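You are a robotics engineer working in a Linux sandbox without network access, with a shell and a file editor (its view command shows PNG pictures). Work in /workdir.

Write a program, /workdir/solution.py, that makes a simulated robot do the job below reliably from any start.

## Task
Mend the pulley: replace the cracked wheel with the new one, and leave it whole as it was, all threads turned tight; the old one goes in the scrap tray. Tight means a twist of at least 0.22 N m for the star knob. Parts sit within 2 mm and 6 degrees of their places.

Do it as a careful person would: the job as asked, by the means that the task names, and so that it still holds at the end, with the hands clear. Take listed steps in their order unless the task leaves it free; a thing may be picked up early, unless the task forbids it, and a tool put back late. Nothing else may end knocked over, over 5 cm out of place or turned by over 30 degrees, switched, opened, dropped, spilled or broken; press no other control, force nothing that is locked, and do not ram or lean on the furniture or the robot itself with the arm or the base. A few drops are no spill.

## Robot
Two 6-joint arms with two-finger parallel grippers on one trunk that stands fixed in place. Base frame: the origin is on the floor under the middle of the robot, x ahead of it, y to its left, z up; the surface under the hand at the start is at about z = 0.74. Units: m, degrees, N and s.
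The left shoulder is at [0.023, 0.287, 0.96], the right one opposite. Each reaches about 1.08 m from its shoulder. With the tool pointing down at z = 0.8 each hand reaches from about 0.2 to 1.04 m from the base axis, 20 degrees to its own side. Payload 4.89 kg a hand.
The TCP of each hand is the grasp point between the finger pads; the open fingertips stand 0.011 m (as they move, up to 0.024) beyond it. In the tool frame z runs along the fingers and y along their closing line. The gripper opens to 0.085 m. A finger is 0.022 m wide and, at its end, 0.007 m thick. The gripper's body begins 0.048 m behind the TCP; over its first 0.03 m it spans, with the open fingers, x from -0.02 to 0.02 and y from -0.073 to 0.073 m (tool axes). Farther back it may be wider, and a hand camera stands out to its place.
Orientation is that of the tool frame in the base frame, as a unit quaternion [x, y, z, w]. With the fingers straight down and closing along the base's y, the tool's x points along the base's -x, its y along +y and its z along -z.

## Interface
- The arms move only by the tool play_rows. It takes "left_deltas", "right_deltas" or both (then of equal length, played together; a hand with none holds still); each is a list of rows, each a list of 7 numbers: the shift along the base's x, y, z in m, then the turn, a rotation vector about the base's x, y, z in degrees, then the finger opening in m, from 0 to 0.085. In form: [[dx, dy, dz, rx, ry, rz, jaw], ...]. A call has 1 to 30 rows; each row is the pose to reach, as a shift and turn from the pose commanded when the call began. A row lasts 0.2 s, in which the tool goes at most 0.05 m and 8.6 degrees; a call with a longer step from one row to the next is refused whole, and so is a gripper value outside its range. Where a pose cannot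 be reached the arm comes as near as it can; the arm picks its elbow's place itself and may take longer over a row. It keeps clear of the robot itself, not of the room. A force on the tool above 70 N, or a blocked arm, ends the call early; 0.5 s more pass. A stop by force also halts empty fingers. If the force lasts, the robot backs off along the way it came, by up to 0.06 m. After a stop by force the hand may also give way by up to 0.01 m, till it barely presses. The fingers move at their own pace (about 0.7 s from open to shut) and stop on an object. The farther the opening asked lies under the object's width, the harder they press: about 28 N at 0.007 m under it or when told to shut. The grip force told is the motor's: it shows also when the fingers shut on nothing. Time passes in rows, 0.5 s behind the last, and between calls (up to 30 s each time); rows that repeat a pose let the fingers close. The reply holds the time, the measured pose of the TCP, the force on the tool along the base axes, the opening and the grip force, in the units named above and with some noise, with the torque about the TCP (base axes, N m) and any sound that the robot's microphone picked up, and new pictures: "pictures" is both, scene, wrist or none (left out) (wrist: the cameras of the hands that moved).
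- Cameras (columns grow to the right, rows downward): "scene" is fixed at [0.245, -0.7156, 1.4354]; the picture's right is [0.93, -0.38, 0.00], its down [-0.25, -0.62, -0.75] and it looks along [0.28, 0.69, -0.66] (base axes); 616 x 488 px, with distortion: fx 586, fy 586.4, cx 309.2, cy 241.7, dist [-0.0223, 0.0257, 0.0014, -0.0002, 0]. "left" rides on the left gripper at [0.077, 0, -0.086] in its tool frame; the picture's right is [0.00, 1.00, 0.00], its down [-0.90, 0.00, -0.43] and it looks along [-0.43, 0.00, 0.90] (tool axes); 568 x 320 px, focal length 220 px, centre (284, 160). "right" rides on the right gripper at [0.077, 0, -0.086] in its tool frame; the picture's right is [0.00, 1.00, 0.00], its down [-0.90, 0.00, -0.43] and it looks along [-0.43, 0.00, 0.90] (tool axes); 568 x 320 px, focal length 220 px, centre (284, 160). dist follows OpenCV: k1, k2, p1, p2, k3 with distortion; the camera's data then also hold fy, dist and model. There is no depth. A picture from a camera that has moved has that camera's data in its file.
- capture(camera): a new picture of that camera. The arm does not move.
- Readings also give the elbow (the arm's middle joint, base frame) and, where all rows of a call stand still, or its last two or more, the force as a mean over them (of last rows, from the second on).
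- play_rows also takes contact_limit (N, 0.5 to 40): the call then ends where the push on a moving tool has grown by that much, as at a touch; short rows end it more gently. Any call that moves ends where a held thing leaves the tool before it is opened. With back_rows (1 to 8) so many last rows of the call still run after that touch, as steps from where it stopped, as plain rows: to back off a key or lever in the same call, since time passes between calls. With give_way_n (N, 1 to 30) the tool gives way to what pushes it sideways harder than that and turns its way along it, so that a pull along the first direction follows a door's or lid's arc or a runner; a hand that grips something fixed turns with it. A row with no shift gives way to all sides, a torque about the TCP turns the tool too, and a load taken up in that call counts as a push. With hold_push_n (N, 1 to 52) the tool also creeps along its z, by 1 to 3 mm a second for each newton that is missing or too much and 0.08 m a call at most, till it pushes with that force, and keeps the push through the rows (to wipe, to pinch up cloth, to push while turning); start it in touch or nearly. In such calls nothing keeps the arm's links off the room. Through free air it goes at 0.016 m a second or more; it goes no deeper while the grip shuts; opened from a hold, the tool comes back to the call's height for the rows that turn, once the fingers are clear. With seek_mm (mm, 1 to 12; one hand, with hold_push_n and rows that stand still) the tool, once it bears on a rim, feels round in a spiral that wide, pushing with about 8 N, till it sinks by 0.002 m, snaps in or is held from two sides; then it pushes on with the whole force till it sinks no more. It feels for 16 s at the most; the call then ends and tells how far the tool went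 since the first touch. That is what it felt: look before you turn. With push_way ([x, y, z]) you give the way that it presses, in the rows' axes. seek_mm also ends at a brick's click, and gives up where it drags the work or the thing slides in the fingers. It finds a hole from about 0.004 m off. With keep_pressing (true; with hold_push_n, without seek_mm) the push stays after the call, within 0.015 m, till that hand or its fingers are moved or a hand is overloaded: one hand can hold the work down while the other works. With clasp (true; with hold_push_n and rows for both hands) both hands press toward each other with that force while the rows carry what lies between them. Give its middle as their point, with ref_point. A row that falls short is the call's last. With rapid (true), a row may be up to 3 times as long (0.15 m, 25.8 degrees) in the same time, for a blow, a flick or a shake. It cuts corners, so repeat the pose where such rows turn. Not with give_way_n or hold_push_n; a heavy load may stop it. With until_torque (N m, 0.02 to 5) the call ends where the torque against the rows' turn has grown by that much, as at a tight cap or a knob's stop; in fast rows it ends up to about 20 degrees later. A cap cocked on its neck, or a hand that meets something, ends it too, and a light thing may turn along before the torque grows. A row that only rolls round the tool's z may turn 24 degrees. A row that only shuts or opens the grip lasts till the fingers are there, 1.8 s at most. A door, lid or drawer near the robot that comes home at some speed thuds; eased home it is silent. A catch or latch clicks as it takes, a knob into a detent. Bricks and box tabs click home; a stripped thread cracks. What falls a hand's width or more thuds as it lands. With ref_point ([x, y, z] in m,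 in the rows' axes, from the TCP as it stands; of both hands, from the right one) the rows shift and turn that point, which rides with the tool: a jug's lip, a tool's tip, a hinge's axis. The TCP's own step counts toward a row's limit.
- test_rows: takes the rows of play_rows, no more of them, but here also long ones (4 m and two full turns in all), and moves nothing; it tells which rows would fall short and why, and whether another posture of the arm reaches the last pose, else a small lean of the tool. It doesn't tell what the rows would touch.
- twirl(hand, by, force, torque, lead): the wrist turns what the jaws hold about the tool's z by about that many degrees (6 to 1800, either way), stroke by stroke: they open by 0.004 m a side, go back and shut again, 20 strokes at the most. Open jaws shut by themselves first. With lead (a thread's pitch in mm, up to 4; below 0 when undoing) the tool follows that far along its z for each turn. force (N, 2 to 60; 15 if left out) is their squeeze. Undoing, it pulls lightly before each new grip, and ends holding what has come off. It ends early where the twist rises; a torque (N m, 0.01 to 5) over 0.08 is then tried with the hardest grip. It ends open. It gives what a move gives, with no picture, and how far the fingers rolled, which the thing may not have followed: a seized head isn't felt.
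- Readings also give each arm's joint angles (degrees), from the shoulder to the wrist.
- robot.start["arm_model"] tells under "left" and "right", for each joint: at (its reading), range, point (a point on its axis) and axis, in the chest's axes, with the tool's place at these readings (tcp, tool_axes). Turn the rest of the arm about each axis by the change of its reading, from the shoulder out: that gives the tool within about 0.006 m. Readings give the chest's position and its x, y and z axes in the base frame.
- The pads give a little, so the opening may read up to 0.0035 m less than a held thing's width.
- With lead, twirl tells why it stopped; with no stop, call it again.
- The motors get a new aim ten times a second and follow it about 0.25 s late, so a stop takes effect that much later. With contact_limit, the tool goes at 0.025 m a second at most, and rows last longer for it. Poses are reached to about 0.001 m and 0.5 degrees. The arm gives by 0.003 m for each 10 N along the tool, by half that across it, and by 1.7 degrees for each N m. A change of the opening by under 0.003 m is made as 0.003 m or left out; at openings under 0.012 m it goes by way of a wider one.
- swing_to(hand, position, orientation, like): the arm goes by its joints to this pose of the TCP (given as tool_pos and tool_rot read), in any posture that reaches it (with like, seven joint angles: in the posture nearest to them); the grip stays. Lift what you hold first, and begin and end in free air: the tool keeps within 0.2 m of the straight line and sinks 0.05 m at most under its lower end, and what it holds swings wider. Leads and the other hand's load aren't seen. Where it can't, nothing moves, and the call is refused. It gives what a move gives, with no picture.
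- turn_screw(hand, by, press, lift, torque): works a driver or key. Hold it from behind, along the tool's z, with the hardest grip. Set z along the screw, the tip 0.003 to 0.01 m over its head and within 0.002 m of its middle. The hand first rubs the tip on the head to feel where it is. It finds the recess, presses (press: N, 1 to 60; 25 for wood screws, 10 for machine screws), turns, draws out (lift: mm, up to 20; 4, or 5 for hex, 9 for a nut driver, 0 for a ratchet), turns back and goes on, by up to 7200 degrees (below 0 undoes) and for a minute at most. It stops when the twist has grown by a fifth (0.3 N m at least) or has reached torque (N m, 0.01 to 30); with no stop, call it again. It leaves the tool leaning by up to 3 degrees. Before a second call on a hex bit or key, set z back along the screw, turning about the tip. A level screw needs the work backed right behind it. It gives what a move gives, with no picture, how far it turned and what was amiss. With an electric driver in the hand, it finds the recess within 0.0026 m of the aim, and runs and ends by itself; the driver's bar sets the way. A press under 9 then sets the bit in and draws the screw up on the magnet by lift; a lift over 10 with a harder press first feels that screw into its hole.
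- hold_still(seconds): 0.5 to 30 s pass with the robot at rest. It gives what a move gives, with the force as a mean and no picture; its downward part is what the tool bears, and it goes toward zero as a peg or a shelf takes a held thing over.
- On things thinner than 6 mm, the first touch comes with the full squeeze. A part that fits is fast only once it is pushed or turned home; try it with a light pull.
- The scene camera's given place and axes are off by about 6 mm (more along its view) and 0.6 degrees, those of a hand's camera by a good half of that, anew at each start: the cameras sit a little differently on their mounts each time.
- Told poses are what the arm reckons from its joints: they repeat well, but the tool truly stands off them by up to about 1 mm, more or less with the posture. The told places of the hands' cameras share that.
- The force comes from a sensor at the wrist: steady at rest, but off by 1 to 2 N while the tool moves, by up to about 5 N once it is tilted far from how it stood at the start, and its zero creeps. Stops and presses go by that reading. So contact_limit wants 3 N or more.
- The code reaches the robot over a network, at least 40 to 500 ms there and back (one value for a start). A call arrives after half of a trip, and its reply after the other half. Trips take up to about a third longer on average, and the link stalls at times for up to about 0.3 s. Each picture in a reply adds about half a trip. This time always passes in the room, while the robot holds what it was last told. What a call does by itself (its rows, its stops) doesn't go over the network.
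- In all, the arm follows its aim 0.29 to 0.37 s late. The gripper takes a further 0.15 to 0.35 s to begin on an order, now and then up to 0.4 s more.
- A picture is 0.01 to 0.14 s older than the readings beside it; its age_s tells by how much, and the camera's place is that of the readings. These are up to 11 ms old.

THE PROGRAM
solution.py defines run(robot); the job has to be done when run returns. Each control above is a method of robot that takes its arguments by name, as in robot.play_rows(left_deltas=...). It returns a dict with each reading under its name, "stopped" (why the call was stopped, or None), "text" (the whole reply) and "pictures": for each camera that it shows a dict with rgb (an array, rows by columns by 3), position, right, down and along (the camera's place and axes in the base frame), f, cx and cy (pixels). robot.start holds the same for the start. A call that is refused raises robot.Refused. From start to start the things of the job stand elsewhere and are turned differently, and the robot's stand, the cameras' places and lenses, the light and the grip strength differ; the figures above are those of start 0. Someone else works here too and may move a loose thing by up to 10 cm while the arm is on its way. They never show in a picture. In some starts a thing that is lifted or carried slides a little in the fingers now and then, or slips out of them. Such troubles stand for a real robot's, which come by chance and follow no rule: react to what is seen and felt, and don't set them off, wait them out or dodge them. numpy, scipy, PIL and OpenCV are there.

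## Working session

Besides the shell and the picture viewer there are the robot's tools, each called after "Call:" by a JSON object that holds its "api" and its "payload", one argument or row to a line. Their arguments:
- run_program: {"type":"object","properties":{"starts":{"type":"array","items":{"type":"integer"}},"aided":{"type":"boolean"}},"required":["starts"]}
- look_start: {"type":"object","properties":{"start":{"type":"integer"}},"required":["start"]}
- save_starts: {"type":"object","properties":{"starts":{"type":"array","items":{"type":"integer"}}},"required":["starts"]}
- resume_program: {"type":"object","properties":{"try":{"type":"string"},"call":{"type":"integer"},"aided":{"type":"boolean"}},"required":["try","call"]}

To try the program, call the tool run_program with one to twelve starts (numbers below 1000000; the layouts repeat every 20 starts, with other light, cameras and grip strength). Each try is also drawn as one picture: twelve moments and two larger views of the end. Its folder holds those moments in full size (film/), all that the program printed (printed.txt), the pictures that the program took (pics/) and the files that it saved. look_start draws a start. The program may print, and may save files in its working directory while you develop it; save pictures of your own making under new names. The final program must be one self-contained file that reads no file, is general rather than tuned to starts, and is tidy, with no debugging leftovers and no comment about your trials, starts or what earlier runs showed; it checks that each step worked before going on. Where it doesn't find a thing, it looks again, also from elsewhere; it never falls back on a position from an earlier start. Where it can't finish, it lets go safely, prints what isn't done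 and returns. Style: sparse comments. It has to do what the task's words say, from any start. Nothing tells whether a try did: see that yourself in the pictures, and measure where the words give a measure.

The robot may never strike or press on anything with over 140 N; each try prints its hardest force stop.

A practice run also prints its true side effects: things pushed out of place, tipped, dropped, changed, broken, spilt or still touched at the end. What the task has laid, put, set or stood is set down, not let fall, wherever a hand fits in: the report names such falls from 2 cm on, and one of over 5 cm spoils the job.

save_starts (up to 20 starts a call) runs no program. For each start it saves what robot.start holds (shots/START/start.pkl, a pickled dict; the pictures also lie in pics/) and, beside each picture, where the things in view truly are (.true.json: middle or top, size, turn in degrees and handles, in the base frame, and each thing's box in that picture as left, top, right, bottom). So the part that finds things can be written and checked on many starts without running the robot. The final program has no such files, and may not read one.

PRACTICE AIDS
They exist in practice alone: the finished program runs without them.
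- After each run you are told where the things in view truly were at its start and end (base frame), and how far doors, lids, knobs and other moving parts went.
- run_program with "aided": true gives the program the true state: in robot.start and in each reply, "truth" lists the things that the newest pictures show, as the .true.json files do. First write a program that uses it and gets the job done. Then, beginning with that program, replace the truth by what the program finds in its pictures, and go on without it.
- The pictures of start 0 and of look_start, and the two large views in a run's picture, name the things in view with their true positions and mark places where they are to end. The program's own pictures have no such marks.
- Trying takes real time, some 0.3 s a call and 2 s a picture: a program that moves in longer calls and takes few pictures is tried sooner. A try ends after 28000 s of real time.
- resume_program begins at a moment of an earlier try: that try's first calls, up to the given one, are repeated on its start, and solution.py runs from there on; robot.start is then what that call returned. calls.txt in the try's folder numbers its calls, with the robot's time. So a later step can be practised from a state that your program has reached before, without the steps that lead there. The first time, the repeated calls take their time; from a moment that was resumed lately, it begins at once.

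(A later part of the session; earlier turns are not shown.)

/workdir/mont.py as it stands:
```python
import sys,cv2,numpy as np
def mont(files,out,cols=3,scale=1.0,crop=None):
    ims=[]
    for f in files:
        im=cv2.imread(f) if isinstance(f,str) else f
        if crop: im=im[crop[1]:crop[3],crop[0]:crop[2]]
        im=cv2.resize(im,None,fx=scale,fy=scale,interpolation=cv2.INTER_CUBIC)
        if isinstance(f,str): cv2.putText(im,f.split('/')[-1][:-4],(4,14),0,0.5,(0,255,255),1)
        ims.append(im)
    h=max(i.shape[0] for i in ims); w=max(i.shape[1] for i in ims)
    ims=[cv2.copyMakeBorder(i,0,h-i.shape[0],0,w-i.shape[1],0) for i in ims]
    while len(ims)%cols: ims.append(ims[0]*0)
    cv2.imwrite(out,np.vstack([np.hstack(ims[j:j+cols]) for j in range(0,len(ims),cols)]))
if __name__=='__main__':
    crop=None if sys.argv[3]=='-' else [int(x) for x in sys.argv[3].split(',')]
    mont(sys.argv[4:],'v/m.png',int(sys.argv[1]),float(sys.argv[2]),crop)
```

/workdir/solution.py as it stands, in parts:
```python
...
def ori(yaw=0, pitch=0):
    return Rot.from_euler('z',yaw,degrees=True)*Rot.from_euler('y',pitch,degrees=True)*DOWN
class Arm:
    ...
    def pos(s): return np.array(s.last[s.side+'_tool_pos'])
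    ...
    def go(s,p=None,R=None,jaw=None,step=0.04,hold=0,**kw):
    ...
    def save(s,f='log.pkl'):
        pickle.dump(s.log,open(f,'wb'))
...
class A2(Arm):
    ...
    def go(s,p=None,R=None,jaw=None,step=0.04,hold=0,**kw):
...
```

Call:
{"api": "run_program", "payload": {
  "starts": [0,3,9,13,18,19],
  "aided": true
}}

```text
start 0: the program ran to its end; ended at 59 s after 50 calls; force stops 0; side effects: none; picture: runs/007_start0/film.png
truly, at the start (base frame, m): new wheel middle [0.515, 0.157, 0.748], turned 61.0 degrees; pulley cover middle [0.636, -0.011, 0.798], turned -90.0 degrees; star knob middle [0.636, 0.01, 0.817], turned -90.0 degrees; cracked wheel middle [0.636, 0.01, 0.774], turned -90.0 degrees; scrap top [0.556, -0.292, 0.744], turned -69.0 degrees; scrap tray middle [0.556, -0.292, 0.755], turned -69.0 degrees; leaflet middle [0.837, 0.041, 0.873], turned -92.0 degrees
truly, at the end (base frame, m): new wheel middle [0.515, 0.157, 0.748], turned 61.0 degrees; pulley cover middle [0.636, -0.011, 0.798], turned -90.0 degrees; star knob middle [0.636, 0.01, 0.817], turned -90.0 degrees; cracked wheel middle [0.636, 0.01, 0.774], turned -90.0 degrees; scrap top [0.556, -0.292, 0.744], turned -69.0 degrees; leaflet middle [0.837, 0.041, 0.873], turned -92.0 degrees; scrap tray middle [0.556, -0.292, 0.755], turned -69.0 degrees
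go [-0.1  0.2 -0.1] [0. 0. 0.]
go [ 0.  -0.   0.3] [0.11 0.   0.  ]
go [ 0.  -0.  -0.2] [0.11 0.11 0.  ]
   still [-0.1  0.1  0. ] [0. 0. 0.]
go [0.  0.5 0.5] [-0.11  0.    0.  ]
   still [-0.1  0.4  0.3] [0. 0. 0.]
go [ 0.   0.6 -0.2] [0.11 0.   0.  ]
   still [ 0.   0.7 -0.2] [0. 0. 0.]
go [-0.4 -0.1  0.2] [-0.11 -0.11  0.  ]
   still [-0.3 -0.1  0. ] [0. 0. 0.]
go [0.  0.3 0.1] [-0.06  0.1   0.  ]
   still [-0.1  0.3  0. ] [-0.06  0.1  -0.1 ]
go [0.  0.3 0.1] [-0.1   0.06 -0.  ]
   still [0.  0.3 0.1] [-0.1   0.06 -0.1 ]
go [0.3 0.5 0.1] [-0.16  0.   -0.16]
   still [ 0.4  0.6 -0.1] [-0.16  0.    0.  ]
go [-0.1  0.2  0.1] [-0.11  0.23 -0.23]
   still [-0.1  0.1  0. ] [-0.11  0.23 -0.11]
go [-0.5  0.1  0.3] [ 0.08  0.08 -0.  ]
   still [-0.3  0.3  0.4] [-0.    0.16  0.16]
go [ 0.6 -0.  -0.2] [-0.03  0.11  0.16]
   still [ 0.6 -0.1 -0.1] [-0.03  0.11  0.27]
go [ 0.3  0.1 -0.1] [-0.06 -0.1   0.16]
   still [ 0.3  0.1 -0.2] [-0.06 -0.1  -0.  ]
go [0.5 0.1 0. ] [ 0.23 -0.11  0.23]
   still [0.5 0.1 0.1] [ 0.11 -0.11  0.23]
go [0.2 0.1 0.1] [ 0.11 -0.11  0.23]
go [-0.1  0.1  0.1] [ 0.11 -0.11  0.23]
go [-0.4  0.1  0.1] [ 0.11 -0.11  0.23]
go [-0.4 -0.2  0.1] [ 0.11 -0.11  0.23]
go [0.1 0.3 0. ] [ 0.11 -0.11  0.23]
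go [0.1 0.  0. ] [ 0.11 -0.11  0.23]
go [0.4 0.  0. ] [ 0.11 -0.11  0.23]
go [0.7 0.  0. ] [ 0.11 -0.11  0.23]
go [0.7 0.3 0. ] [ 0.11 -0.11  0.23]
go [ 0.3 -0.2 -0.1] [ 0.11 -0.11  0.23]
go [ 0.  -0.2 -0.3] [ 0.23 -0.11  0.23]
go [0.  0.  0.4] [ 0.11 -0.23  0.23]

start 3: the program ran to its end; ended at 72 s after 50 calls; force stops 0; side effects: none; picture: runs/007_start3/film.png
truly, at the start (base frame, m): new wheel middle [0.749, 0.369, 0.748], turned -141.0 degrees; pulley cover middle [0.786, 0.089, 0.798], turned -90.0 degrees; star knob middle [0.786, 0.11, 0.817], turned -90.0 degrees; cracked wheel middle [0.786, 0.11, 0.774], turned -90.0 degrees; scrap top [0.754, -0.118, 0.744], turned -97.0 degrees; scrap tray middle [0.754, -0.118, 0.755], turned -97.0 degrees
truly, at the end (base frame, m): new wheel middle [0.749, 0.369, 0.748], turned -141.0 degrees; pulley cover middle [0.786, 0.089, 0.798], turned -90.0 degrees; star knob middle [0.786, 0.11, 0.817], turned -90.0 degrees; cracked wheel middle [0.786, 0.11, 0.774], turned -90.0 degrees; scrap top [0.754, -0.118, 0.744], turned -97.0 degrees; scrap tray middle [0.754, -0.118, 0.755], turned -97.0 degrees; leaflet middle [1.1, 0.012, 0.873], turned -94.0 degrees
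go [-0.1  0.2  0.1] [ 0.    0.   -0.11]
go [-0.4 -0.3  0. ] [0.11 0.11 0.  ]
go [-0.4 -0.4  0.7] [ 0.11  0.11 -0.11]
   still [-0.1  0.1  0.5] [ 0.    0.   -0.11]
go [-0.7  0.2  0.1] [-0.11  0.    0.  ]
   still [-0.5  0.1  0.2] [0. 0. 0.]
go [-0.1  0.   0.5] [ 0.11  0.11 -0.11]
   still [-0.1  0.   0.4] [ 0.    0.   -0.11]
go [-0.2  0.   0.5] [-0.11 -0.11  0.  ]
   still [-0.1 -0.1  0.4] [0. 0. 0.]
go [-0.5 -0.1  0.1] [-0.02  0.26 -0.1 ]
   still [-0.5  0.   0.1] [-0.02  0.26 -0.25]
go [-0.6  0.   0. ] [-0.14  0.21 -0.26]
   still [-0.6 -0.1  0. ] [-0.14  0.21 -0.26]
go [-0.4  0.1  0. ] [-0.16  0.    0.08]
   still [-0.4  0.1  0.1] [-0.16  0.    0.16]
go [-0.6 -0.2  0.6] [-0.23  0.23 -0.11]
   still [-0.7 -0.2  0.5] [-0.23  0.23  0.  ]
go [-0.1  0.   0.1] [ 0.16  0.32 -0.  ]
   still [-0.2  0.   0.3] [0.08 0.24 0.16]
go [-0.2 -0.2  0.2] [0.22 0.06 0.02]
   still [-0.2  0.   0.2] [0.22 0.06 0.13]
go [-0.3 -0.2  0.4] [-0.04  0.16  0.16]
   still [-0.3 -0.2  0.5] [-0.14  0.21  0.1 ]
go [-0.5 -0.2  0.3] [-0.11  0.11 -0.11]
   still [-0.5 -0.2  0.3] [-0.11  0.11 -0.23]
go [ 0.1 -0.1  0.2] [-0.11  0.11 -0.23]
go [-0.2 -0.2  0.3] [-0.11  0.11 -0.23]
go [-0.5 -0.2  0.3] [-0.11  0.11 -0.23]
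go [-0.5 -0.5  0.3] [-0.11  0.11 -0.23]
go [0.1 0.3 0.3] [-0.11  0.11 -0.23]
go [ 0.  -0.1  0.4] [-0.11  0.11 -0.23]
go [ 0.3 -0.1  0.4] [-0.11  0.11 -0.23]
go [ 0.6 -0.1  0.4] [-0.11  0.11 -0.23]
go [-0.4  0.   0.3] [-0.11  0.11 -0.23]
go [-0.4  0.3  0.3] [-0.11  0.11 -0.23]
go [-0.4  0.3  0.3] [-0.11  0.11 -0.23]
go [-0.7  0.5  0.5] [-0.11  0.11 -0.23]

start 9: the program ran to its end; ended at 77 s after 50 calls; force stops 0; side effects: none; picture: runs/007_start9/film.png
truly, at the start (base frame, m): new wheel middle [0.716, 0.03, 0.748], turned -153.0 degrees; pulley cover middle [0.636, 0.039, 0.798], turned -90.0 degrees; star knob middle [0.636, 0.06, 0.817], turned -90.0 degrees; cracked wheel middle [0.636, 0.06, 0.774], turned -90.0 degrees; scrap top [0.527, -0.223, 0.744], turned -76.0 degrees; scrap tray middle [0.527, -0.223, 0.755], turned -76.0 degrees
truly, at the end (base frame, m): new wheel middle [0.716, 0.03, 0.748], turned -153.0 degrees; pulley cover middle [0.636, 0.039, 0.798], turned -90.0 degrees; star knob middle [0.636, 0.06, 0.817], turned -90.0 degrees; cracked wheel middle [0.636, 0.06, 0.774], turned -90.0 degrees; scrap top [0.527, -0.223, 0.744], turned -76.0 degrees; leaflet middle [0.906, -0.024, 0.873], turned -78.0 degrees; scrap tray middle [0.527, -0.223, 0.755], turned -76.0 degrees
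go [0.  0.  0.1] [0. 0. 0.]
go [ 0.2 -0.3 -0.1] [ 0.11  0.11 -0.11]
go [-0.2  0.  -0.7] [ 0.    0.   -0.11]
   still [-0.3  0.1 -0.5] [ 0.    0.   -0.11]
go [ 0.2  0.  -0.1] [-0.11  0.   -0.11]
   still [ 0.2 -0.1 -0.1] [ 0.    0.   -0.11]
go [-0.5  0.  -0.2] [ 0.11  0.11 -0.11]
   still [-0.4  0.1 -0.2] [ 0.    0.   -0.11]
go [0.2 0.5 0. ] [-0.11 -0.11 -0.11]
   still [ 0.3  0.5 -0.2] [ 0.    0.   -0.11]
go [-0.4  0.3  0.1] [-0.06  0.1   0.  ]
   still [-0.4  0.4  0.2] [-0.06  0.1  -0.16]
go [ 0.3  0.6 -0.1] [-0.2   0.11 -0.  ]
   still [ 0.3  0.6 -0.1] [-0.2   0.11 -0.1 ]
go [-0.3  0.2  0.7] [-0.16  0.    0.  ]
   still [-0.1  0.4  0.5] [-0.16  0.    0.08]
go [-0.4 -0.1  0.3] [-0.11  0.23  0.  ]
   still [-0.4 -0.1  0.3] [-0.11  0.23  0.23]
go [ 0.  -0.3 -0.1] [ 0.16  0.   -0.16]
   still [ 0.  -0.2 -0.1] [ 0.16  0.   -0.08]
go [ 0.1  0.  -0.5] [-0.03  0.11 -0.2 ]
   still [ 0.   0.  -0.6] [-0.03  0.11 -0.09]
go [ 0.  -0.4 -0.2] [ 0.1  -0.06  0.16]
   still [ 0.  -0.4 -0.2] [0.  0.  0.1]
go [ 0.  -0.5 -0.1] [ 0.11 -0.11  0.11]
   still [ 0.1 -0.5  0. ] [ 0.11 -0.11  0.11]
go [-0.2 -0.5  0. ] [ 0.11 -0.11  0.11]
go [0.4 0.  0. ] [ 0.11 -0.11  0.11]
go [0.  0.  0.1] [ 0.11 -0.11  0.11]
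go [ 0.  -0.3  0.1] [ 0.11 -0.11  0.11]
go [-0.1  0.3  0. ] [ 0.11 -0.11  0.11]
go [-0.1 -0.1  0. ] [ 0.11 -0.11  0.11]
go [ 0.2 -0.1  0. ] [ 0.11 -0.11  0.11]
go [ 0.5 -0.1  0. ] [ 0.11 -0.11  0.11]
go [0.5 0.2 0. ] [ 0.11 -0.11  0.11]
go [0.5 0.5 0. ] [ 0.11 -0.11  0.11]
go [-0.4  0.6  0.2] [ 0.11 -0.11  0.11]
go [-0.1  0.4 -0.3] [ 0.11 -0.11  0.11]

start 13: the program ran to its end; ended at 68 s after 50 calls; force stops 0; side effects: none; picture: runs/007_start13/film.png
truly, at the start (base frame, m): new wheel middle [0.731, 0.177, 0.748], turned 137.0 degrees; pulley cover middle [0.736, -0.011, 0.798], turned -90.0 degrees; star knob middle [0.736, 0.01, 0.817], turned -90.0 degrees; cracked wheel middle [0.736, 0.01, 0.774], turned -90.0 degrees; scrap top [0.694, -0.275, 0.744], turned -112.0 degrees; scrap tray middle [0.694, -0.275, 0.755], turned -112.0 degrees
truly, at the end (base frame, m): new wheel middle [0.731, 0.177, 0.748], turned 137.0 degrees; pulley cover middle [0.736, -0.011, 0.798], turned -90.0 degrees; star knob middle [0.736, 0.01, 0.817], turned -90.0 degrees; cracked wheel middle [0.736, 0.01, 0.774], turned -90.0 degrees; scrap top [0.694, -0.275, 0.744], turned -112.0 degrees; leaflet middle [0.984, 0.009, 0.873], turned -72.0 degrees; scrap tray middle [0.694, -0.275, 0.755], turned -112.0 degrees
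go [ 0.  -0.1  0. ] [0. 0. 0.]
go [0.3 0.8 0. ] [0.   0.11 0.  ]
go [0.2 0.9 0.6] [0.11 0.11 0.  ]
   still [0.  1.1 0.3] [0.   0.11 0.  ]
go [-0.1 -0.3 -0.1] [0.   0.11 0.  ]
   still [-0.1 -0.3 -0.2] [0.   0.11 0.  ]
go [-0.4 -0.2 -0.1] [0.11 0.11 0.  ]
   still [-0.3 -0.3 -0.1] [0.   0.11 0.  ]
go [-0.4 -0.2 -0.2] [0. 0. 0.]
   still [-0.3 -0.2  0. ] [0.   0.11 0.  ]
go [ 0.2 -0.2  0.5] [-0.02  0.26  0.  ]
   still [-0.1 -0.6  0.4] [ 0.04  0.16 -0.1 ]
go [ 0.  -0.5 -0.1] [-0.14  0.21 -0.  ]
   still [ 0.  -0.5  0. ] [ 0.02  0.26 -0.1 ]
go [-0.1  0.4  0.1] [ 0.    0.16 -0.16]
   still [-0.3  0.3  0.1] [ 0.    0.16 -0.16]
go [ 0.   0.  -0.1] [0.   0.23 0.11]
   still [ 0.  -0.1 -0.2] [0.   0.23 0.23]
go [ 0.1 -0.2 -0.3] [-0.    0.32  0.16]
   still [ 0.1 -0.1 -0.2] [-0.    0.16  0.16]
go [0.1 0.1 0.1] [ 0.03 -0.11  0.13]
   still [ 0.1 -0.3 -0.1] [0.   0.   0.13]
go [ 0.4 -0.3  0.2] [ 0.2  -0.11 -0.  ]
   still [ 0.4 -0.3  0.3] [ 0.2  -0.11 -0.  ]
go [ 0.6 -0.4  0. ] [0.34 0.   0.  ]
   still [ 0.5 -0.4 -0.1] [ 0.34  0.   -0.11]
go [ 0.2 -0.4 -0.1] [ 0.34  0.   -0.11]
go [-0.1 -0.4 -0.1] [ 0.34  0.   -0.11]
go [-0.4 -0.4 -0.1] [ 0.34  0.   -0.11]
go [ 0.2 -0.1 -0.1] [ 0.34  0.   -0.11]
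go [ 0.1 -0.6  0.1] [ 0.34  0.   -0.11]
go [ 0.1 -0.9  0.1] [ 0.34  0.   -0.11]
go [-0.4 -0.3  0.3] [ 0.34  0.   -0.11]
go [-0.1 -0.3  0.3] [ 0.34  0.   -0.11]
go [-0.1  0.   0.3] [ 0.34  0.   -0.11]
go [-0.1  0.3  0.3] [ 0.34  0.   -0.11]
go [ 0.   0.5 -0.2] [ 0.34  0.   -0.11]
go [-0.2 -0.3  0.2] [ 0.34  0.   -0.11]

start 18: the program ran to its end; ended at 67 s after 50 calls; force stops 0; side effects: none; picture: runs/007_start18/film.png
truly, at the start (base frame, m): new wheel middle [0.804, 0.105, 0.748], turned 67.0 degrees; pulley cover middle [0.786, -0.061, 0.798], turned -90.0 degrees; star knob middle [0.786, -0.04, 0.817], turned -90.0 degrees; cracked wheel middle [0.786, -0.04, 0.774], turned -90.0 degrees; scrap top [0.669, -0.299, 0.744], turned -92.0 degrees; scrap tray middle [0.669, -0.299, 0.755], turned -92.0 degrees
truly, at the end (base frame, m): new wheel middle [0.804, 0.105, 0.748], turned 67.0 degrees; pulley cover middle [0.786, -0.061, 0.798], turned -90.0 degrees; star knob middle [0.786, -0.04, 0.817], turned -90.0 degrees; cracked wheel middle [0.786, -0.04, 0.774], turned -90.0 degrees; scrap top [0.669, -0.299, 0.744], turned -92.0 degrees; leaflet middle [1.049, -0.138, 0.873], turned -90.0 degrees; scrap tray middle [0.669, -0.299, 0.755], turned -92.0 degrees
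go [-0.2  0.2  0. ] [0. 0. 0.]
go [ 0.2  0.2 -0.3] [0.11 0.   0.  ]
go [-0.3  0.3  0.5] [ 0.11  0.   -0.11]
   still [-0.3  0.2  0.1] [0. 0. 0.]
go [-0.7  0.3  0.6] [0. 0. 0.]
   still [-0.6  0.3  0.1] [0. 0. 0.]
go [ 0.4  0.3 -0.5] [0.11 0.   0.  ]
   still [ 0.5  0.4 -0.2] [0. 0. 0.]
go [-0.4  0.4 -0.4] [ 0.   -0.11  0.  ]
   still [-0.2  0.4 -0.2] [0. 0. 0.]
go [0.1 0.4 0.2] [ 0.04  0.16 -0.1 ]
   still [0.  0.4 0.3] [ 0.1   0.06 -0.16]
go [0.  0.5 0.3] [-0.04  0.16 -0.  ]
   still [0.  0.5 0.2] [-0.04  0.16 -0.  ]
go [0.  0.4 0.4] [-0. -0.  0.]
   still [-0.1  0.3  0.4] [-0.16  0.    0.  ]
go [ 0.5  0.4 -0.1] [0.   0.11 0.23]
   still [0.4 0.3 0. ] [0.   0.11 0.23]
go [-0.1 -0.1 -0.1] [-0.    0.16 -0.32]
   still [0.1 0.4 0. ] [-0.08  0.08 -0.16]
go [0.2 0.3 0.2] [0.05 0.25 0.27]
   still [0.1 0.1 0.1] [0.05 0.25 0.27]
go [ 0.2  0.2 -0.1] [-0.26  0.02 -0.26]
   still [0.2 0.2 0. ] [-0.26  0.02 -0.26]
go [0.2 0.1 0. ] [-0.11 -0.34 -0.11]
   still [0.2 0.1 0. ] [-0.11 -0.34 -0.11]
go [-0.1  0.1  0. ] [-0.11 -0.34 -0.11]
go [-0.2  0.1  0.2] [-0.11 -0.34 -0.11]
go [-0.3  0.1  0.1] [-0.11 -0.34 -0.11]
go [-0.3 -0.2  0.1] [-0.11 -0.34 -0.11]
go [-0.4 -0.5  0.1] [-0.11 -0.34 -0.11]
go [0.1 0.2 0.3] [-0.11 -0.34 -0.11]
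go [0.4 0.1 0.2] [-0.11 -0.34 -0.11]
go [-0.2 -0.2  0.1] [-0.11 -0.34 -0.11]
go [-0.2  0.1  0.1] [-0.11 -0.34 -0.11]
go [-0.2  0.4  0.1] [-0.11 -0.34 -0.11]
go [-0.1  0.6  0. ] [-0.11 -0.34 -0.11]
go [0.1 0.3 0.3] [-0.11 -0.34 -0.11]

start 19: the program ran to its end; ended at 69 s after 50 calls; force stops 0; side effects: none; picture: runs/007_start19/film.png
truly, at the start (base frame, m): new wheel middle [0.563, 0.205, 0.748], turned 136.0 degrees; pulley cover middle [0.636, -0.061, 0.798], turned -90.0 degrees; star knob middle [0.636, -0.04, 0.817], turned -90.0 degrees; cracked wheel middle [0.636, -0.04, 0.774], turned -90.0 degrees; scrap top [0.564, -0.328, 0.744], turned -108.0 degrees; scrap tray middle [0.564, -0.328, 0.755], turned -108.0 degrees
truly, at the end (base frame, m): new wheel middle [0.563, 0.205, 0.748], turned 136.0 degrees; pulley cover middle [0.636, -0.061, 0.798], turned -90.0 degrees; star knob middle [0.636, -0.04, 0.817], turned -90.0 degrees; cracked wheel middle [0.636, -0.04, 0.774], turned -90.0 degrees; scrap top [0.564, -0.328, 0.744], turned -108.0 degrees; leaflet middle [0.93, -0.039, 0.873], turned -71.0 degrees; scrap tray middle [0.564, -0.328, 0.755], turned -108.0 degrees
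go [0. 0. 0.] [0. 0. 0.]
go [0.1 0.9 0.1] [-0.11  0.   -0.11]
go [ 0.   0.3 -0.3] [ 0.    0.   -0.11]
   still [ 0.   0.3 -0.4] [ 0.    0.   -0.11]
go [-0.3  0.6 -0.7] [-0.11  0.   -0.11]
   still [-0.4  0.3 -0.7] [ 0.    0.   -0.11]
go [-0.3  0.1 -0.3] [ 0.    0.11 -0.11]
   still [-0.4  0.2 -0.4] [ 0.    0.   -0.11]
go [-0.1  0.4 -0.6] [-0.11 -0.11  0.  ]
   still [-0.3  0.  -0.7] [ 0.    0.   -0.11]
go [ 0.1 -0.3 -0.2] [-0.06  0.1   0.26]
   still [ 0.1 -0.3 -0.2] [-0.06  0.1   0.26]
go [ 0.1 -0.2 -0.2] [-0.14  0.21  0.25]
   still [ 0.1 -0.2 -0.2] [-0.14  0.21  0.25]
go [-0.4  0.3 -0.2] [-0.08  0.08  0.16]
   still [-0.3  0.3 -0.1] [-0.08  0.08  0.16]
go [-0.3  0.5 -0.9] [-0.11  0.23  0.23]
   still [-0.3  0.5 -0.9] [-0.11  0.23  0.46]
go [-0.3  0.  -0.4] [0.   0.   0.16]
   still [-0.2  0.1 -0.2] [-0.08  0.08  0.16]
go [-0.2  0.2 -0.4] [-0.14  0.08  0.27]
   still [-0.3  0.2 -0.3] [-0.14  0.08  0.27]
go [-0.5  0.5 -0.4] [-0.11 -0.2   0.1 ]
   still [-0.5  0.5 -0.3] [-0.11 -0.2  -0.1 ]
go [-0.5  0.6 -0.2] [ 0.11 -0.23  0.34]
   still [-0.5  0.6 -0.2] [ 0.11 -0.23  0.23]
go [-0.8  0.6 -0.2] [ 0.11 -0.23  0.23]
go [-0.3 -0.1 -0.5] [ 0.11 -0.23  0.23]
go [-0.6 -0.1 -0.5] [ 0.11 -0.23  0.23]
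go [-0.6 -0.4 -0.5] [ 0.11 -0.23  0.23]
go [-0.1  0.1 -0.3] [ 0.11 -0.23  0.23]
go [-0.1 -0.2 -0.3] [ 0.11 -0.23  0.23]
go [-0.7  0.4 -0.4] [ 0.11 -0.23  0.23]
go [-0.4  0.4 -0.4] [ 0.11 -0.23  0.23]
go [-0.4  0.7 -0.4] [ 0.11 -0.23  0.23]
go [-0.6  0.1 -0.4] [ 0.11 -0.23  0.23]
go [-0.8  0.1 -0.8] [ 0.11 -0.23  0.23]
go [-0.6  0.  -0.3] [ 0.11 -0.23  0.23]
```

```bash
cd /workdir; cat > geo.py <<'EOF'
import pickle,numpy as np,cv2
from scipy.spatial.transform import Rotation as Rot
from scipy.optimize import least_squares
def cam(p,m=np.zeros(6)):
    R=np.array([p['right'],p['down'],p['along']]).T
    u,_,vt=np.linalg.svd(R); R=u@vt
    return np.array(p['position'])+R@m[:3], R@Rot.from_rotvec(m[3:6]).as_matrix()
def proj(p,P,m=np.zeros(6)):
    c,R=cam(p,m); q=(np.atleast_2d(P)-c)@R
    return q[:,:2]/q[:,2:]*p['f']+[p['cx'],p['cy']]
def ortho(p,c,z,half=0.12,res=0.0003,m=np.zeros(6)):
    g=np.arange(-half,half,res); X,Y=np.meshgrid(g,g,indexing='ij')
    P=np.stack([c[0]+X,c[1]+Y,X*0+z],-1).reshape(-1,3)
    uv=proj(p,P,m).reshape(len(g),len(g),2).astype(np.float32)
    return cv2.remap(p['rgb'],uv[...,0],uv[...,1],cv2.INTER_CUBIC)
def load(run,side='left'):
    L=pickle.load(open(f'runs/{run}/log.pkl','rb'))
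    return [(n,r['pictures'][side] if n!='truth' else r) for n,r in L]
EOF
python3 -c "
from geo import *
from mont import mont
L=load('007_start0'); c=[0.636,0.01]
ims=[]
for k in (3,7):
    im=ortho(L[k][1],c,0.75,0.15,0.0003)[250:750,:800,::-1].copy()
    for y in range(0,800,100): cv2.line(im,(y,0),(y,10),(0,0,255)); cv2.putText(im,str(int(y*.3-150)),(y,22),0,.4,(0,0,255))
    for x in range(50,500,100): cv2.line(im,(0,x),(10,x),(0,0,255)); cv2.putText(im,str(int((x+250)*.3-150)),(12,x),0,.4,(0,0,255))
    ims.append(im)
mont(ims,'v/m.png',2,1)
"
```

```text
(no output)
```

View /workdir/v/m.png

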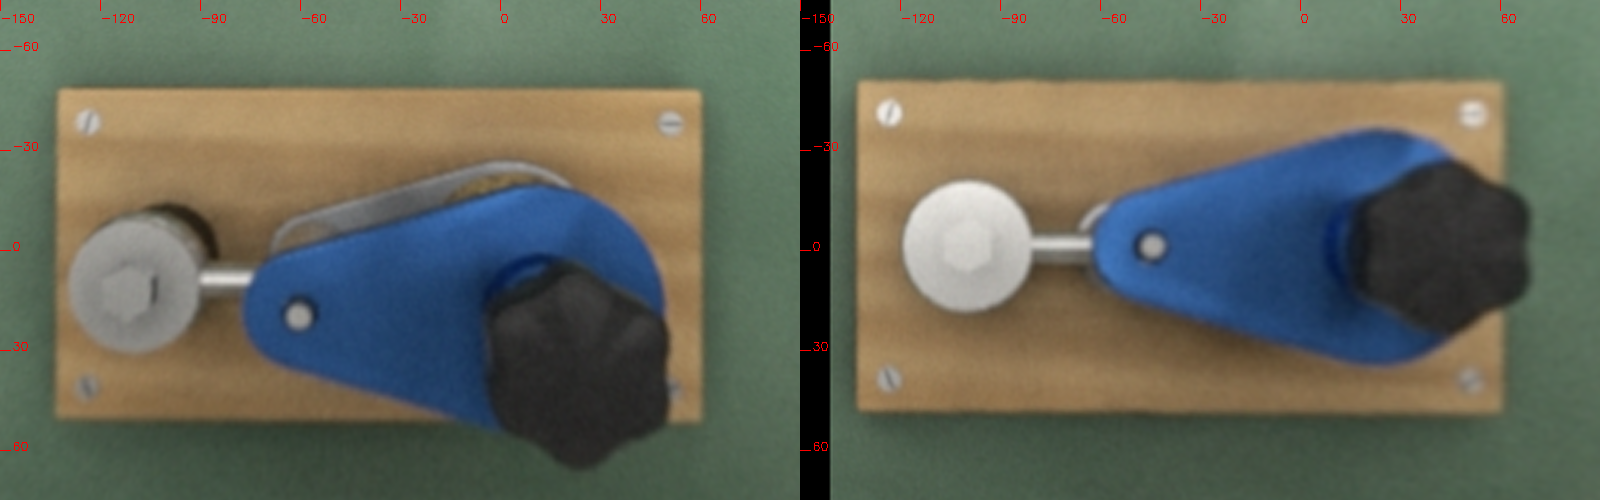

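```bash
cd /workdir; cat > ba.py <<'EOF'
from geo import *
def patch(p,P,half,res,m):
    g=np.arange(-half,half+1e-9,res); X,Y=np.meshgrid(g,g,indexing='ij')
    Q=np.stack([P[0]+X,P[1]+Y,X*0+P[2]],-1).reshape(-1,3)
    uv=proj(p,Q,m).reshape(len(g),len(g),2).astype(np.float32)
    if uv.min()<1 or uv[...,0].max()>566 or uv[...,1].max()>318: return None,X,Y
    return cv2.remap(p['rgb'].astype(np.float32),uv[...,0],uv[...,1],cv2.INTER_CUBIC),X,Y
def spot(p,P,kind,m,search):
    res=0.00025; r=0.0038 if kind=='screw' else 0.0032
    im,X,Y=patch(p,P,search+0.007,res,m)
    if im is None: return None
    im=im+5
    s=-(im[...,0]-im[...,2])/(im[...,0]+im[...,2]) if kind=='screw' else im[...,0]/100
    n=int(0.007/res); g=np.arange(-n,n+1)*res; d=np.hypot(*np.meshgrid(g,g))
    t=(1/(1+np.exp((d-r)/0.0005))).astype(np.float32); mask=(d<0.007).astype(np.float32)
    t=(t-t[mask>0].mean())*mask
    c=cv2.matchTemplate(s.astype(np.float32),t,cv2.TM_CCOEFF_NORMED)
    i,j=np.unravel_index(c.argmax(),c.shape)
    if not(0<i<c.shape[0]-1 and 0<j<c.shape[1]-1) or c[i,j]<0.8: return None
    di=.5*(c[i-1,j]-c[i+1,j])/(c[i-1,j]-2*c[i,j]+c[i+1,j]); dj=.5*(c[i,j-1]-c[i,j+1])/(c[i,j-1]-2*c[i,j]+c[i,j+1])
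    return proj(p,[P[0]+X[i+n,0]+di*res,P[1]+Y[0,j+n]+dj*res,P[2]],m)[0],c[i,j]
if __name__=='__main__':
  G0=np.array([[-.04,.052,.01],[.04,.052,.01],[.04,-.124,.01],[-.04,-.124,.01],[0,-.057,.058]])
  for run in ['007_start0','007_start3','007_start9','007_start13','007_start18','007_start19']:
    L=load(run); c=np.array(L[0][1]['star knob']['centre']); c[2]=.74
    V=[p for n,p in L[1:]]
    m=np.zeros(6); G=G0+c
    for it,search in enumerate((0.007,0.002,0.002)):
        obs=[]
        for vi,p in enumerate(V):
            for k in range(5):
                o=spot(p,G[k],'screw' if k<4 else 'pin',m,search)
                if o is not None: obs.append((vi,k,o[0]))
        def res(x):
            m=x[:6]; G=x[6:].reshape(5,3)
            return np.concatenate([proj(V[v],G[k],m)[0]-uv for v,k,uv in obs]+[[(G[:4,2].mean()-.75)*1e5]])
        r=least_squares(res,np.r_[m,G.ravel()],loss='soft_l1',f_scale=0.3,x_scale=0.001); m=r.x[:6]; G=r.x[6:].reshape(5,3)
    print(run,len(obs),'rms',np.sqrt(np.mean(r.fun**2)).round(3),'m',(m[:3]*1000).round(2),np.degrees(m[3:]).round(2))
    print('   ',((G-c)*1000).round(2).tolist())
    np.save(f'v/m_{run}.npy',m)
EOF
python3 ba.py
```

```text
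007_start0 52 rms 0.127 m [-0.54 -0.97 -1.1 ] [ 0.11 -0.09 -0.39]
    [[-40.2, 49.59, 10.12], [39.81, 49.8, 10.15], [40.26, -125.08, 10.02], [-39.68, -125.43, 9.7], [0.08, -56.33, 57.25]]
007_start3 52 rms 0.128 m [-0.38 -1.91 -4.49] [-0.04  0.05  0.04]
    [[-40.16, 49.71, 10.14], [39.8, 49.61, 10.01], [39.66, -125.3, 9.99], [-40.3, -125.34, 9.86], [-0.2, -56.44, 57.29]]
007_start9 52 rms 0.133 m [ 1.79 -3.77  0.52] [ 0.04  0.1  -0.17]
    [[-40.26, 49.99, 10.04], [39.94, 49.95, 10.16], [39.96, -125.42, 10.17], [-40.21, -125.57, 9.63], [-0.22, -56.48, 57.23]]
007_start13 40 rms 0.127 m [-1.31 10.07 -7.06] [-0.45  0.01 -0.11]
    [[-40.85, 50.21, 21.08], [39.35, 50.3, 21.1], [39.41, -124.86, 21.41], [-18433.81, -18737.7, -23.59], [-0.69, -56.05, 68.32]]
007_start18 52 rms 0.134 m [-1.42 -1.48 10.81] [ 0.15  0.4  -0.3 ]
    [[-39.61, 49.53, 9.95], [40.5, 49.57, 9.85], [40.3, -125.46, 10.17], [-39.63, -125.52, 10.03], [0.24, -56.57, 57.39]]
007_start19 51 rms 0.106 m [2.48 2.86 5.31] [0.11 0.05 0.06]
    [[-39.88, 49.68, 9.96], [40.26, 49.59, 9.89], [39.88, -125.65, 10.1], [-40.15, -125.55, 10.05], [-0.01, -56.59, 57.35]]
```

```bash
cd /workdir; cat > g2.py <<'EOF'
from geo import *
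from mont import mont
m=np.load('v/m_007_start0.npy')
L=load('002_start0')+load('004_start0')+load('005_start0')+load('006_start0')
def get(n,k=0): return [p for a,p in L if a==n][k]
def vert(p,c,yaw=90,half=0.05,res=0.0002,z0=0.735):
    g=np.arange(-half,half,res); Z,Y=np.meshgrid(g[::-1]+half+z0,g,indexing='ij')
    P=np.stack([c[0]+Y*np.cos(np.radians(yaw)),c[1]+Y*np.sin(np.radians(yaw)),Z],-1).reshape(-1,3)
    uv=proj(p,P,m).reshape(len(g),len(g),2).astype(np.float32)
    return cv2.remap(p['rgb'],uv[...,0],uv[...,1],cv2.INTER_CUBIC)
def tick(im):
    im=im[:,:,::-1].copy()
    for i in range(0,im.shape[0],25):
        l=14 if i%50==0 else 6
        cv2.line(im,(i,0),(i,l),(0,0,255)); cv2.line(im,(0,i),(l,i),(0,0,255))
    return im
c=[0.636,0.0096]
ims=[tick(vert(get('bare',3),c)),tick(vert(get('cover',1),c)),tick(ortho(get('new',2),[.515,.157],.756,.05,.0002,m)),tick(ortho(get('s',1),[.636,.16],.748,.025,.0001,m)),
 tick(ortho(get('c',1),[.516,.02],.746,.05,.0002,m)),tick(ortho(get('c',),[.6361,.0096],.82,.025,.0001,m)) if 0 else tick(ortho(get('c',1),[.516,.04],.756,.025,.0001,m)),tick(ortho(get('k',1),[.5165,-.0695],.758,.025,.0001,m)),tick(ortho(get('bare',1),c,.789,.025,.0001,m))]
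mont(ims,'v/m.png',4,1)
EOF
python3 g2.py
```

```text
(no output)
```

View /workdir/v/m.png

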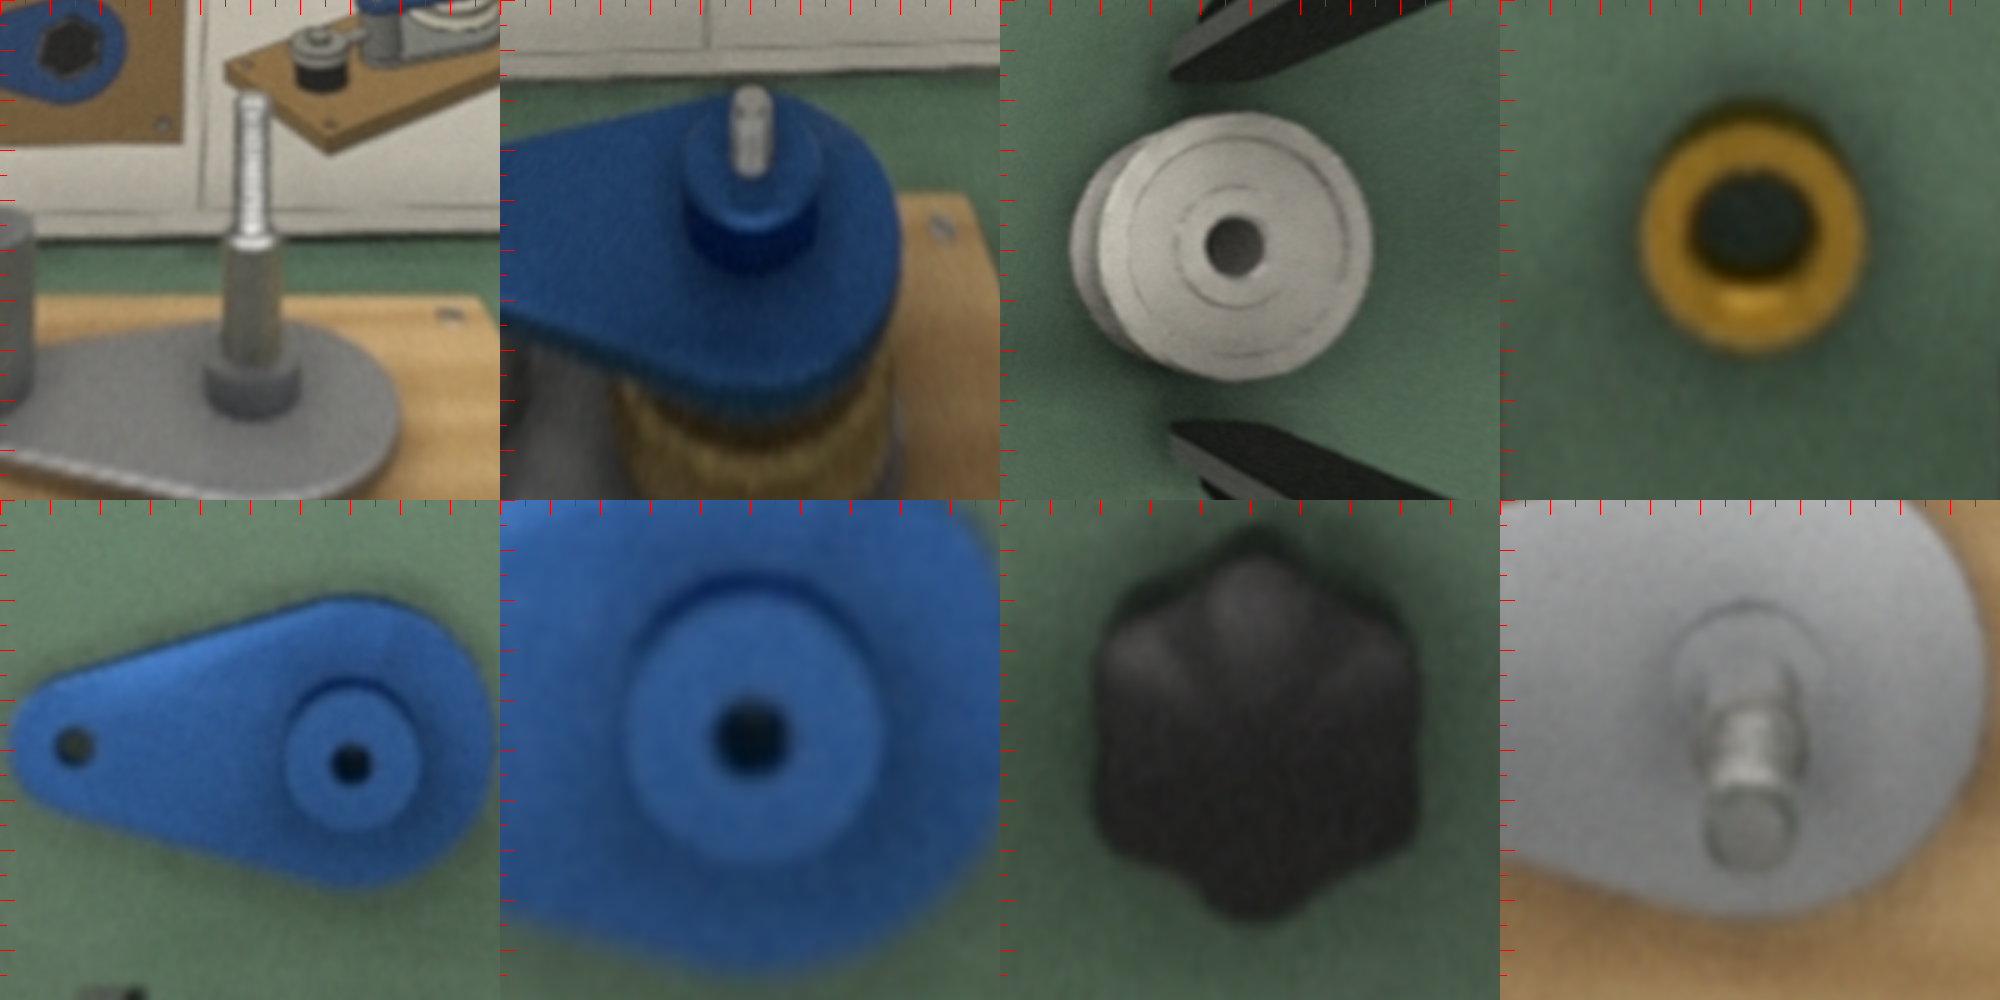

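```bash
cd /workdir; grep -n "" runs/006_start0/calls.txt | sed -n '1,60p' | awk '{printf "%s %s %s| ", $1,$2,$4}'; echo; cat >> base.txt <<'EOF'
def quiet(): Arm.show=lambda s,t: None
def st(a): 
    l=a.last; return f"p {np.round((a.pos()-C)*1000,1)} F {l['left_contact_force']} t {l['time']} {(l['stopped'] or '')[:150]}"
C=np.array([0.636,0.0097,0])
def trial(robot,yaw,ztop,zlow,offs):
    quiet(); a=Arm(robot,'left'); a.jaw=0
    for off in offs:
        a.go(C+[off[0]/1e3,off[1]/1e3,ztop],ori(yaw),hold=1)
        a.go(C+[off[0]/1e3,off[1]/1e3,zlow],ori(yaw),contact_limit=5); print(off,st(a))
        for k in range(2):
            if a.pos()[2]<zlow+0.0045: break
            a.last=robot.play_rows(left_deltas=[[0,0,0,0,0,0,0]]*3,hold_push_n=6,seek_mm=3); print('   seek',st(a), a.last['text'].split('chest axes')[1][58:300].replace('\n',';'))
        a.go(a.pos()*[1,1,0]+[0,0,ztop],step=0.006)
EOF
cat base.txt > solution.py; cat >> solution.py <<'EOF'
def run(robot):
    trial(robot,90,0.845,0.785,[(0,0),(0.7,0),(-1.2,0),(0,1.5),(2,0),(-3,0)])
EOF
```

```text
1:1 1.8 play_rows| 2:2 1.9 capture| 3:3 3.1 play_rows| 4:4 3.2 capture| 5:5 4.5 play_rows| 6:6 4.6 capture| 7:7 5.8 play_rows| 8:8 6.0 capture| 9:9 9.2 play_rows| 10:10 9.4 capture| 11:11 12.6 play_rows| 12:12 15.8 play_rows| 13:13 15.9 capture| 14:14 19.2 play_rows| 15:15 21.4 play_rows| 16:16 21.5 capture| 17:17 91.3 twirl| 18:18 91.4 capture| 19:19 92.6 hold_still| 20:20 159.5 twirl| 21:21 159.6 capture| 22:22 223.2 twirl| 23:23 223.3 capture| 24:24 224.4 play_rows| 25:25 224.5 capture| 26:26 228.8 play_rows| 27:27 228.9 capture| 28:28 230.3 play_rows| 29:29 231.9 play_rows| 30:30 232.1 capture| 31:31 234.1 play_rows| 32:32 235.3 play_rows| 33:33 235.4 capture| 34:34 236.6 play_rows| 35:35 238.3 play_rows| 36:36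 238.4 capture| 37:37 239.7 play_rows| 38:38 239.8 capture| 39:39 240.8 play_rows| 40:40 242.2 play_rows| 41:41 242.3 capture| 42:42 243.6 play_rows| 43:43 245.9 play_rows| 44:44 246.1 capture| 45:45 247.1 play_rows| 46:46 249.1 play_rows| 47:47 249.2 capture| 48:48 251.9 play_rows| 49:49 252.0 capture| 50:50 253.7 play_rows| 51:51 253.8 capture| 52:52 255.0 play_rows| 53:53 256.5 play_rows| 54:54 256.7 capture| 55:55 259.1 play_rows| 56:56 260.3 play_rows| 57:57 260.5 capture| 58:58 261.7 play_rows| 59:59 263.3 play_rows| 60:60 263.4 capture| 
```

Call:
{"api": "resume_program", "payload": {
  "try": "005_start0",
  "call": 136
}}

```text
start 0: the program ran to its end; ended at 435 s after 23 calls; force stops 0; side effects: pl wheel is still touched; picture: runs/008_start0/film.png
truly, at the start (base frame, m): new wheel middle [0.515, 0.157, 0.748], turned 61.0 degrees; pulley cover middle [0.636, -0.011, 0.798], turned -90.0 degrees; star knob middle [0.636, 0.01, 0.817], turned -90.0 degrees; cracked wheel middle [0.636, 0.01, 0.774], turned -90.0 degrees; scrap top [0.556, -0.292, 0.744], turned -69.0 degrees; scrap tray middle [0.556, -0.292, 0.755], turned -69.0 degrees; leaflet middle [0.837, 0.041, 0.873], turned -92.0 degrees
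truly, at the end (base frame, m): new wheel middle [0.636, 0.01, 0.831], turned 60.0 degrees; brass spacer middle [0.636, 0.16, 0.744], turned -90.0 degrees; pulley cover middle [0.516, 0.02, 0.748], turned -90.0 degrees; star knob middle [0.517, -0.069, 0.75], turned -91.0 degrees; cracked wheel middle [0.556, -0.293, 0.752], turned -159.0 degrees; scrap top [0.556, -0.292, 0.744], turned -69.0 degrees; leaflet middle [0.837, 0.041, 0.873], turned -92.0 degrees; scrap tray middle [0.556, -0.292, 0.755], turned -69.0 degrees

   seek p [-3.000e-01  7.000e-01  7.886e+02] F [0.6, -0.1, 0.4] t 377.0 stopped in row 3 (left hand): it sank and bears again, or is held from two sides; the commanded pose is now the measured one ]];stopped in row 3 (left hand): it sank and bears again, or is held from two sides; the commanded pose is now the measured one
(-1.2, 0) p [-6.000e-01  4.000e-01  8.109e+02] F [0.6, 0.4, -0.5] t 383.5 stopped in row 2 (left hand): the force on the tool changed by as much as was asked; the commanded pose now lies on the row's line, as far along as th
   seek p [4.000e-01 6.000e-01 7.885e+02] F [-1.5, -0.3, 1.3] t 393.6 stopped in row 3 (left hand): it sank and bears again, or is held from two sides; the commanded pose is now the measured one ped in row 3 (left hand): it sank and bears again, or is held from two sides; the commanded pose is now the measured one
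(0, 1.5) p [3.000e-01 1.000e+00 8.111e+02] F [0.0, 0.1, -1.1] t 400.1 stopped in row 2 (left hand): the force on the tool changed by as much as was asked; the commanded pose now lies on the row's line, as far along as th
   seek p [3.000e-01 2.000e-01 7.887e+02] F [-1.8, 0.4, 0.5] t 408.8 stopped in row 3 (left hand): it sank and bears again, or is held from two sides; the commanded pose is now the measured one .0, 1.0]];stopped in row 3 (left hand): it sank and bears again, or is held from two sides; the commanded pose is now the measured one
(2, 0) p [ 1.200e+00 -3.000e-01  8.118e+02] F [-1.4, -0.2, 0.6] t 415.2 stopped in row 2 (left hand): the force on the tool changed by as much as was asked; the commanded pose now lies on the row's line, as far along as th
   seek p [5.000e-01 5.000e-01 7.884e+02] F [-0.5, 0.3, 1.0] t 419.9 stopped in row 3 (left hand): it sank and bears again, or is held from two sides; the commanded pose is now the measured one ped in row 3 (left hand): it sank and bears again, or is held from two sides; the commanded pose is now the measured one
(-3, 0) p [-2.500e+00 -2.000e-01  8.129e+02] F [-1.0, 0.0, 1.6] t 426.3 stopped in row 2 (left hand): the force on the tool changed by as much as was asked; the commanded pose now lies on the row's line, as far along as th
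   seek p [2.000e-01 3.000e-01 7.885e+02] F [-1.0, 0.0, 1.2] t 432.4 stopped in row 3 (left hand): it sank and bears again, or is held from two sides; the commanded pose is now the measured one ]];stopped in row 3 (left hand): it sank and bears again, or is held from two sides; the commanded pose is now the measured one
```

```bash
cd /workdir; python3 - <<'EOF'
s=open('base.txt').read()
s=s.replace("np.round((a.pos()-C)*1000,1)}","np.round((a.pos()-C)*1000,1).tolist()}").replace("[:150]","[17:75]").replace(", a.last['text'].split('chest axes')[1][58:300].replace('\\n',';')","")
open('base.txt','w').write(s)
EOF
cat base.txt > solution.py; cat >> solution.py <<'EOF'
def run(robot):
    o=robot.start.get('left_opening') or 0
    if o<0.025: trial(robot,0,0.85,0.804,[(0,0),(0.7,0),(-1.2,0),(0,1.5),(2,0),(-3,0)])
    elif o<0.03:
        trial(robot,0,0.855,0.818,[(0,0),(0.7,0),(-1.2,0),(0,1.5),(2,0),(-3,0)])
    else: trial(robot,0,0.852,0.8355,[(0,0),(0.7,0),(-1.2,0),(0,1.5),(2,0),(-3,0)])
EOF
```

```text
(no output)
```

Call:
{"api": "resume_program", "payload": {
  "try": "006_start0",
  "call": 151
}}

```text
start 0: the program ran to its end; ended at 442 s after 23 calls; force stops 0; side effects: pl spacer is still touched; picture: runs/009_start0/film.png
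truly, at the start (base frame, m): new wheel middle [0.515, 0.157, 0.748], turned 61.0 degrees; pulley cover middle [0.636, -0.011, 0.798], turned -90.0 degrees; star knob middle [0.636, 0.01, 0.817], turned -90.0 degrees; cracked wheel middle [0.636, 0.01, 0.774], turned -90.0 degrees; scrap top [0.556, -0.292, 0.744], turned -69.0 degrees; scrap tray middle [0.556, -0.292, 0.755], turned -69.0 degrees; leaflet middle [0.837, 0.041, 0.873], turned -92.0 degrees
truly, at the end (base frame, m): new wheel middle [0.636, 0.01, 0.774], turned 60.0 degrees; brass spacer middle [0.636, 0.01, 0.829], turned -90.0 degrees; pulley cover middle [0.516, 0.02, 0.748], turned -90.0 degrees; star knob middle [0.517, -0.069, 0.75], turned -91.0 degrees; cracked wheel middle [0.556, -0.293, 0.752], turned -159.0 degrees; scrap top [0.556, -0.292, 0.744], turned -69.0 degrees; leaflet middle [0.837, 0.041, 0.873], turned -92.0 degrees; scrap tray middle [0.556, -0.292, 0.755], turned -69.0 degrees
(0, 0) p [-0.8, 0.3, 807.1] F [-0.5, 0.2, 1.0] t 383.3 (left hand): the force on the tool changed by as much as w
(0.7, 0) p [0.6, -0.2, 813.7] F [-0.4, 0.2, 0.0] t 389.4 (left hand): the force on the tool changed by as much as w
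   seek p [0.1, 0.1, 807.4] F [-0.4, 0.0, 1.3] t 392.7 (left hand): it sank and bears again, or is held from two 
(-1.2, 0) p [-0.4, 0.1, 813.3] F [0.3, 0.5, -1.1] t 398.9 (left hand): the force on the tool changed by as much as w
   seek p [0.5, 0.3, 807.1] F [-1.1, -0.4, 0.5] t 405.9 (left hand): it sank and bears again, or is held from two 
(0, 1.5) p [0.0, 0.7, 813.1] F [-0.6, -2.9, -0.9] t 412.2 (left hand): the force on the tool changed by as much as w
   seek p [0.3, -0.1, 807.0] F [-1.5, -0.2, 1.3] t 419.2 (left hand): it sank and bears again, or is held from two 
(2, 0) p [1.8, 0.0, 814.3] F [-0.6, 0.1, -0.3] t 425.2 (left hand): the force on the tool changed by as much as w
   seek p [0.2, 0.0, 807.6] F [-0.1, 0.0, 1.1] t 428.8 (left hand): it sank and bears again, or is held from two 
(-3, 0) p [-2.9, -0.3, 814.5] F [1.2, 0.0, 0.3] t 435.0 (left hand): the force on the tool changed by as much as w
   seek p [-0.6, 0.0, 806.4] F [-0.5, 0.7, 0.8] t 439.9 (left hand): it sank and bears again, or is held from two
```

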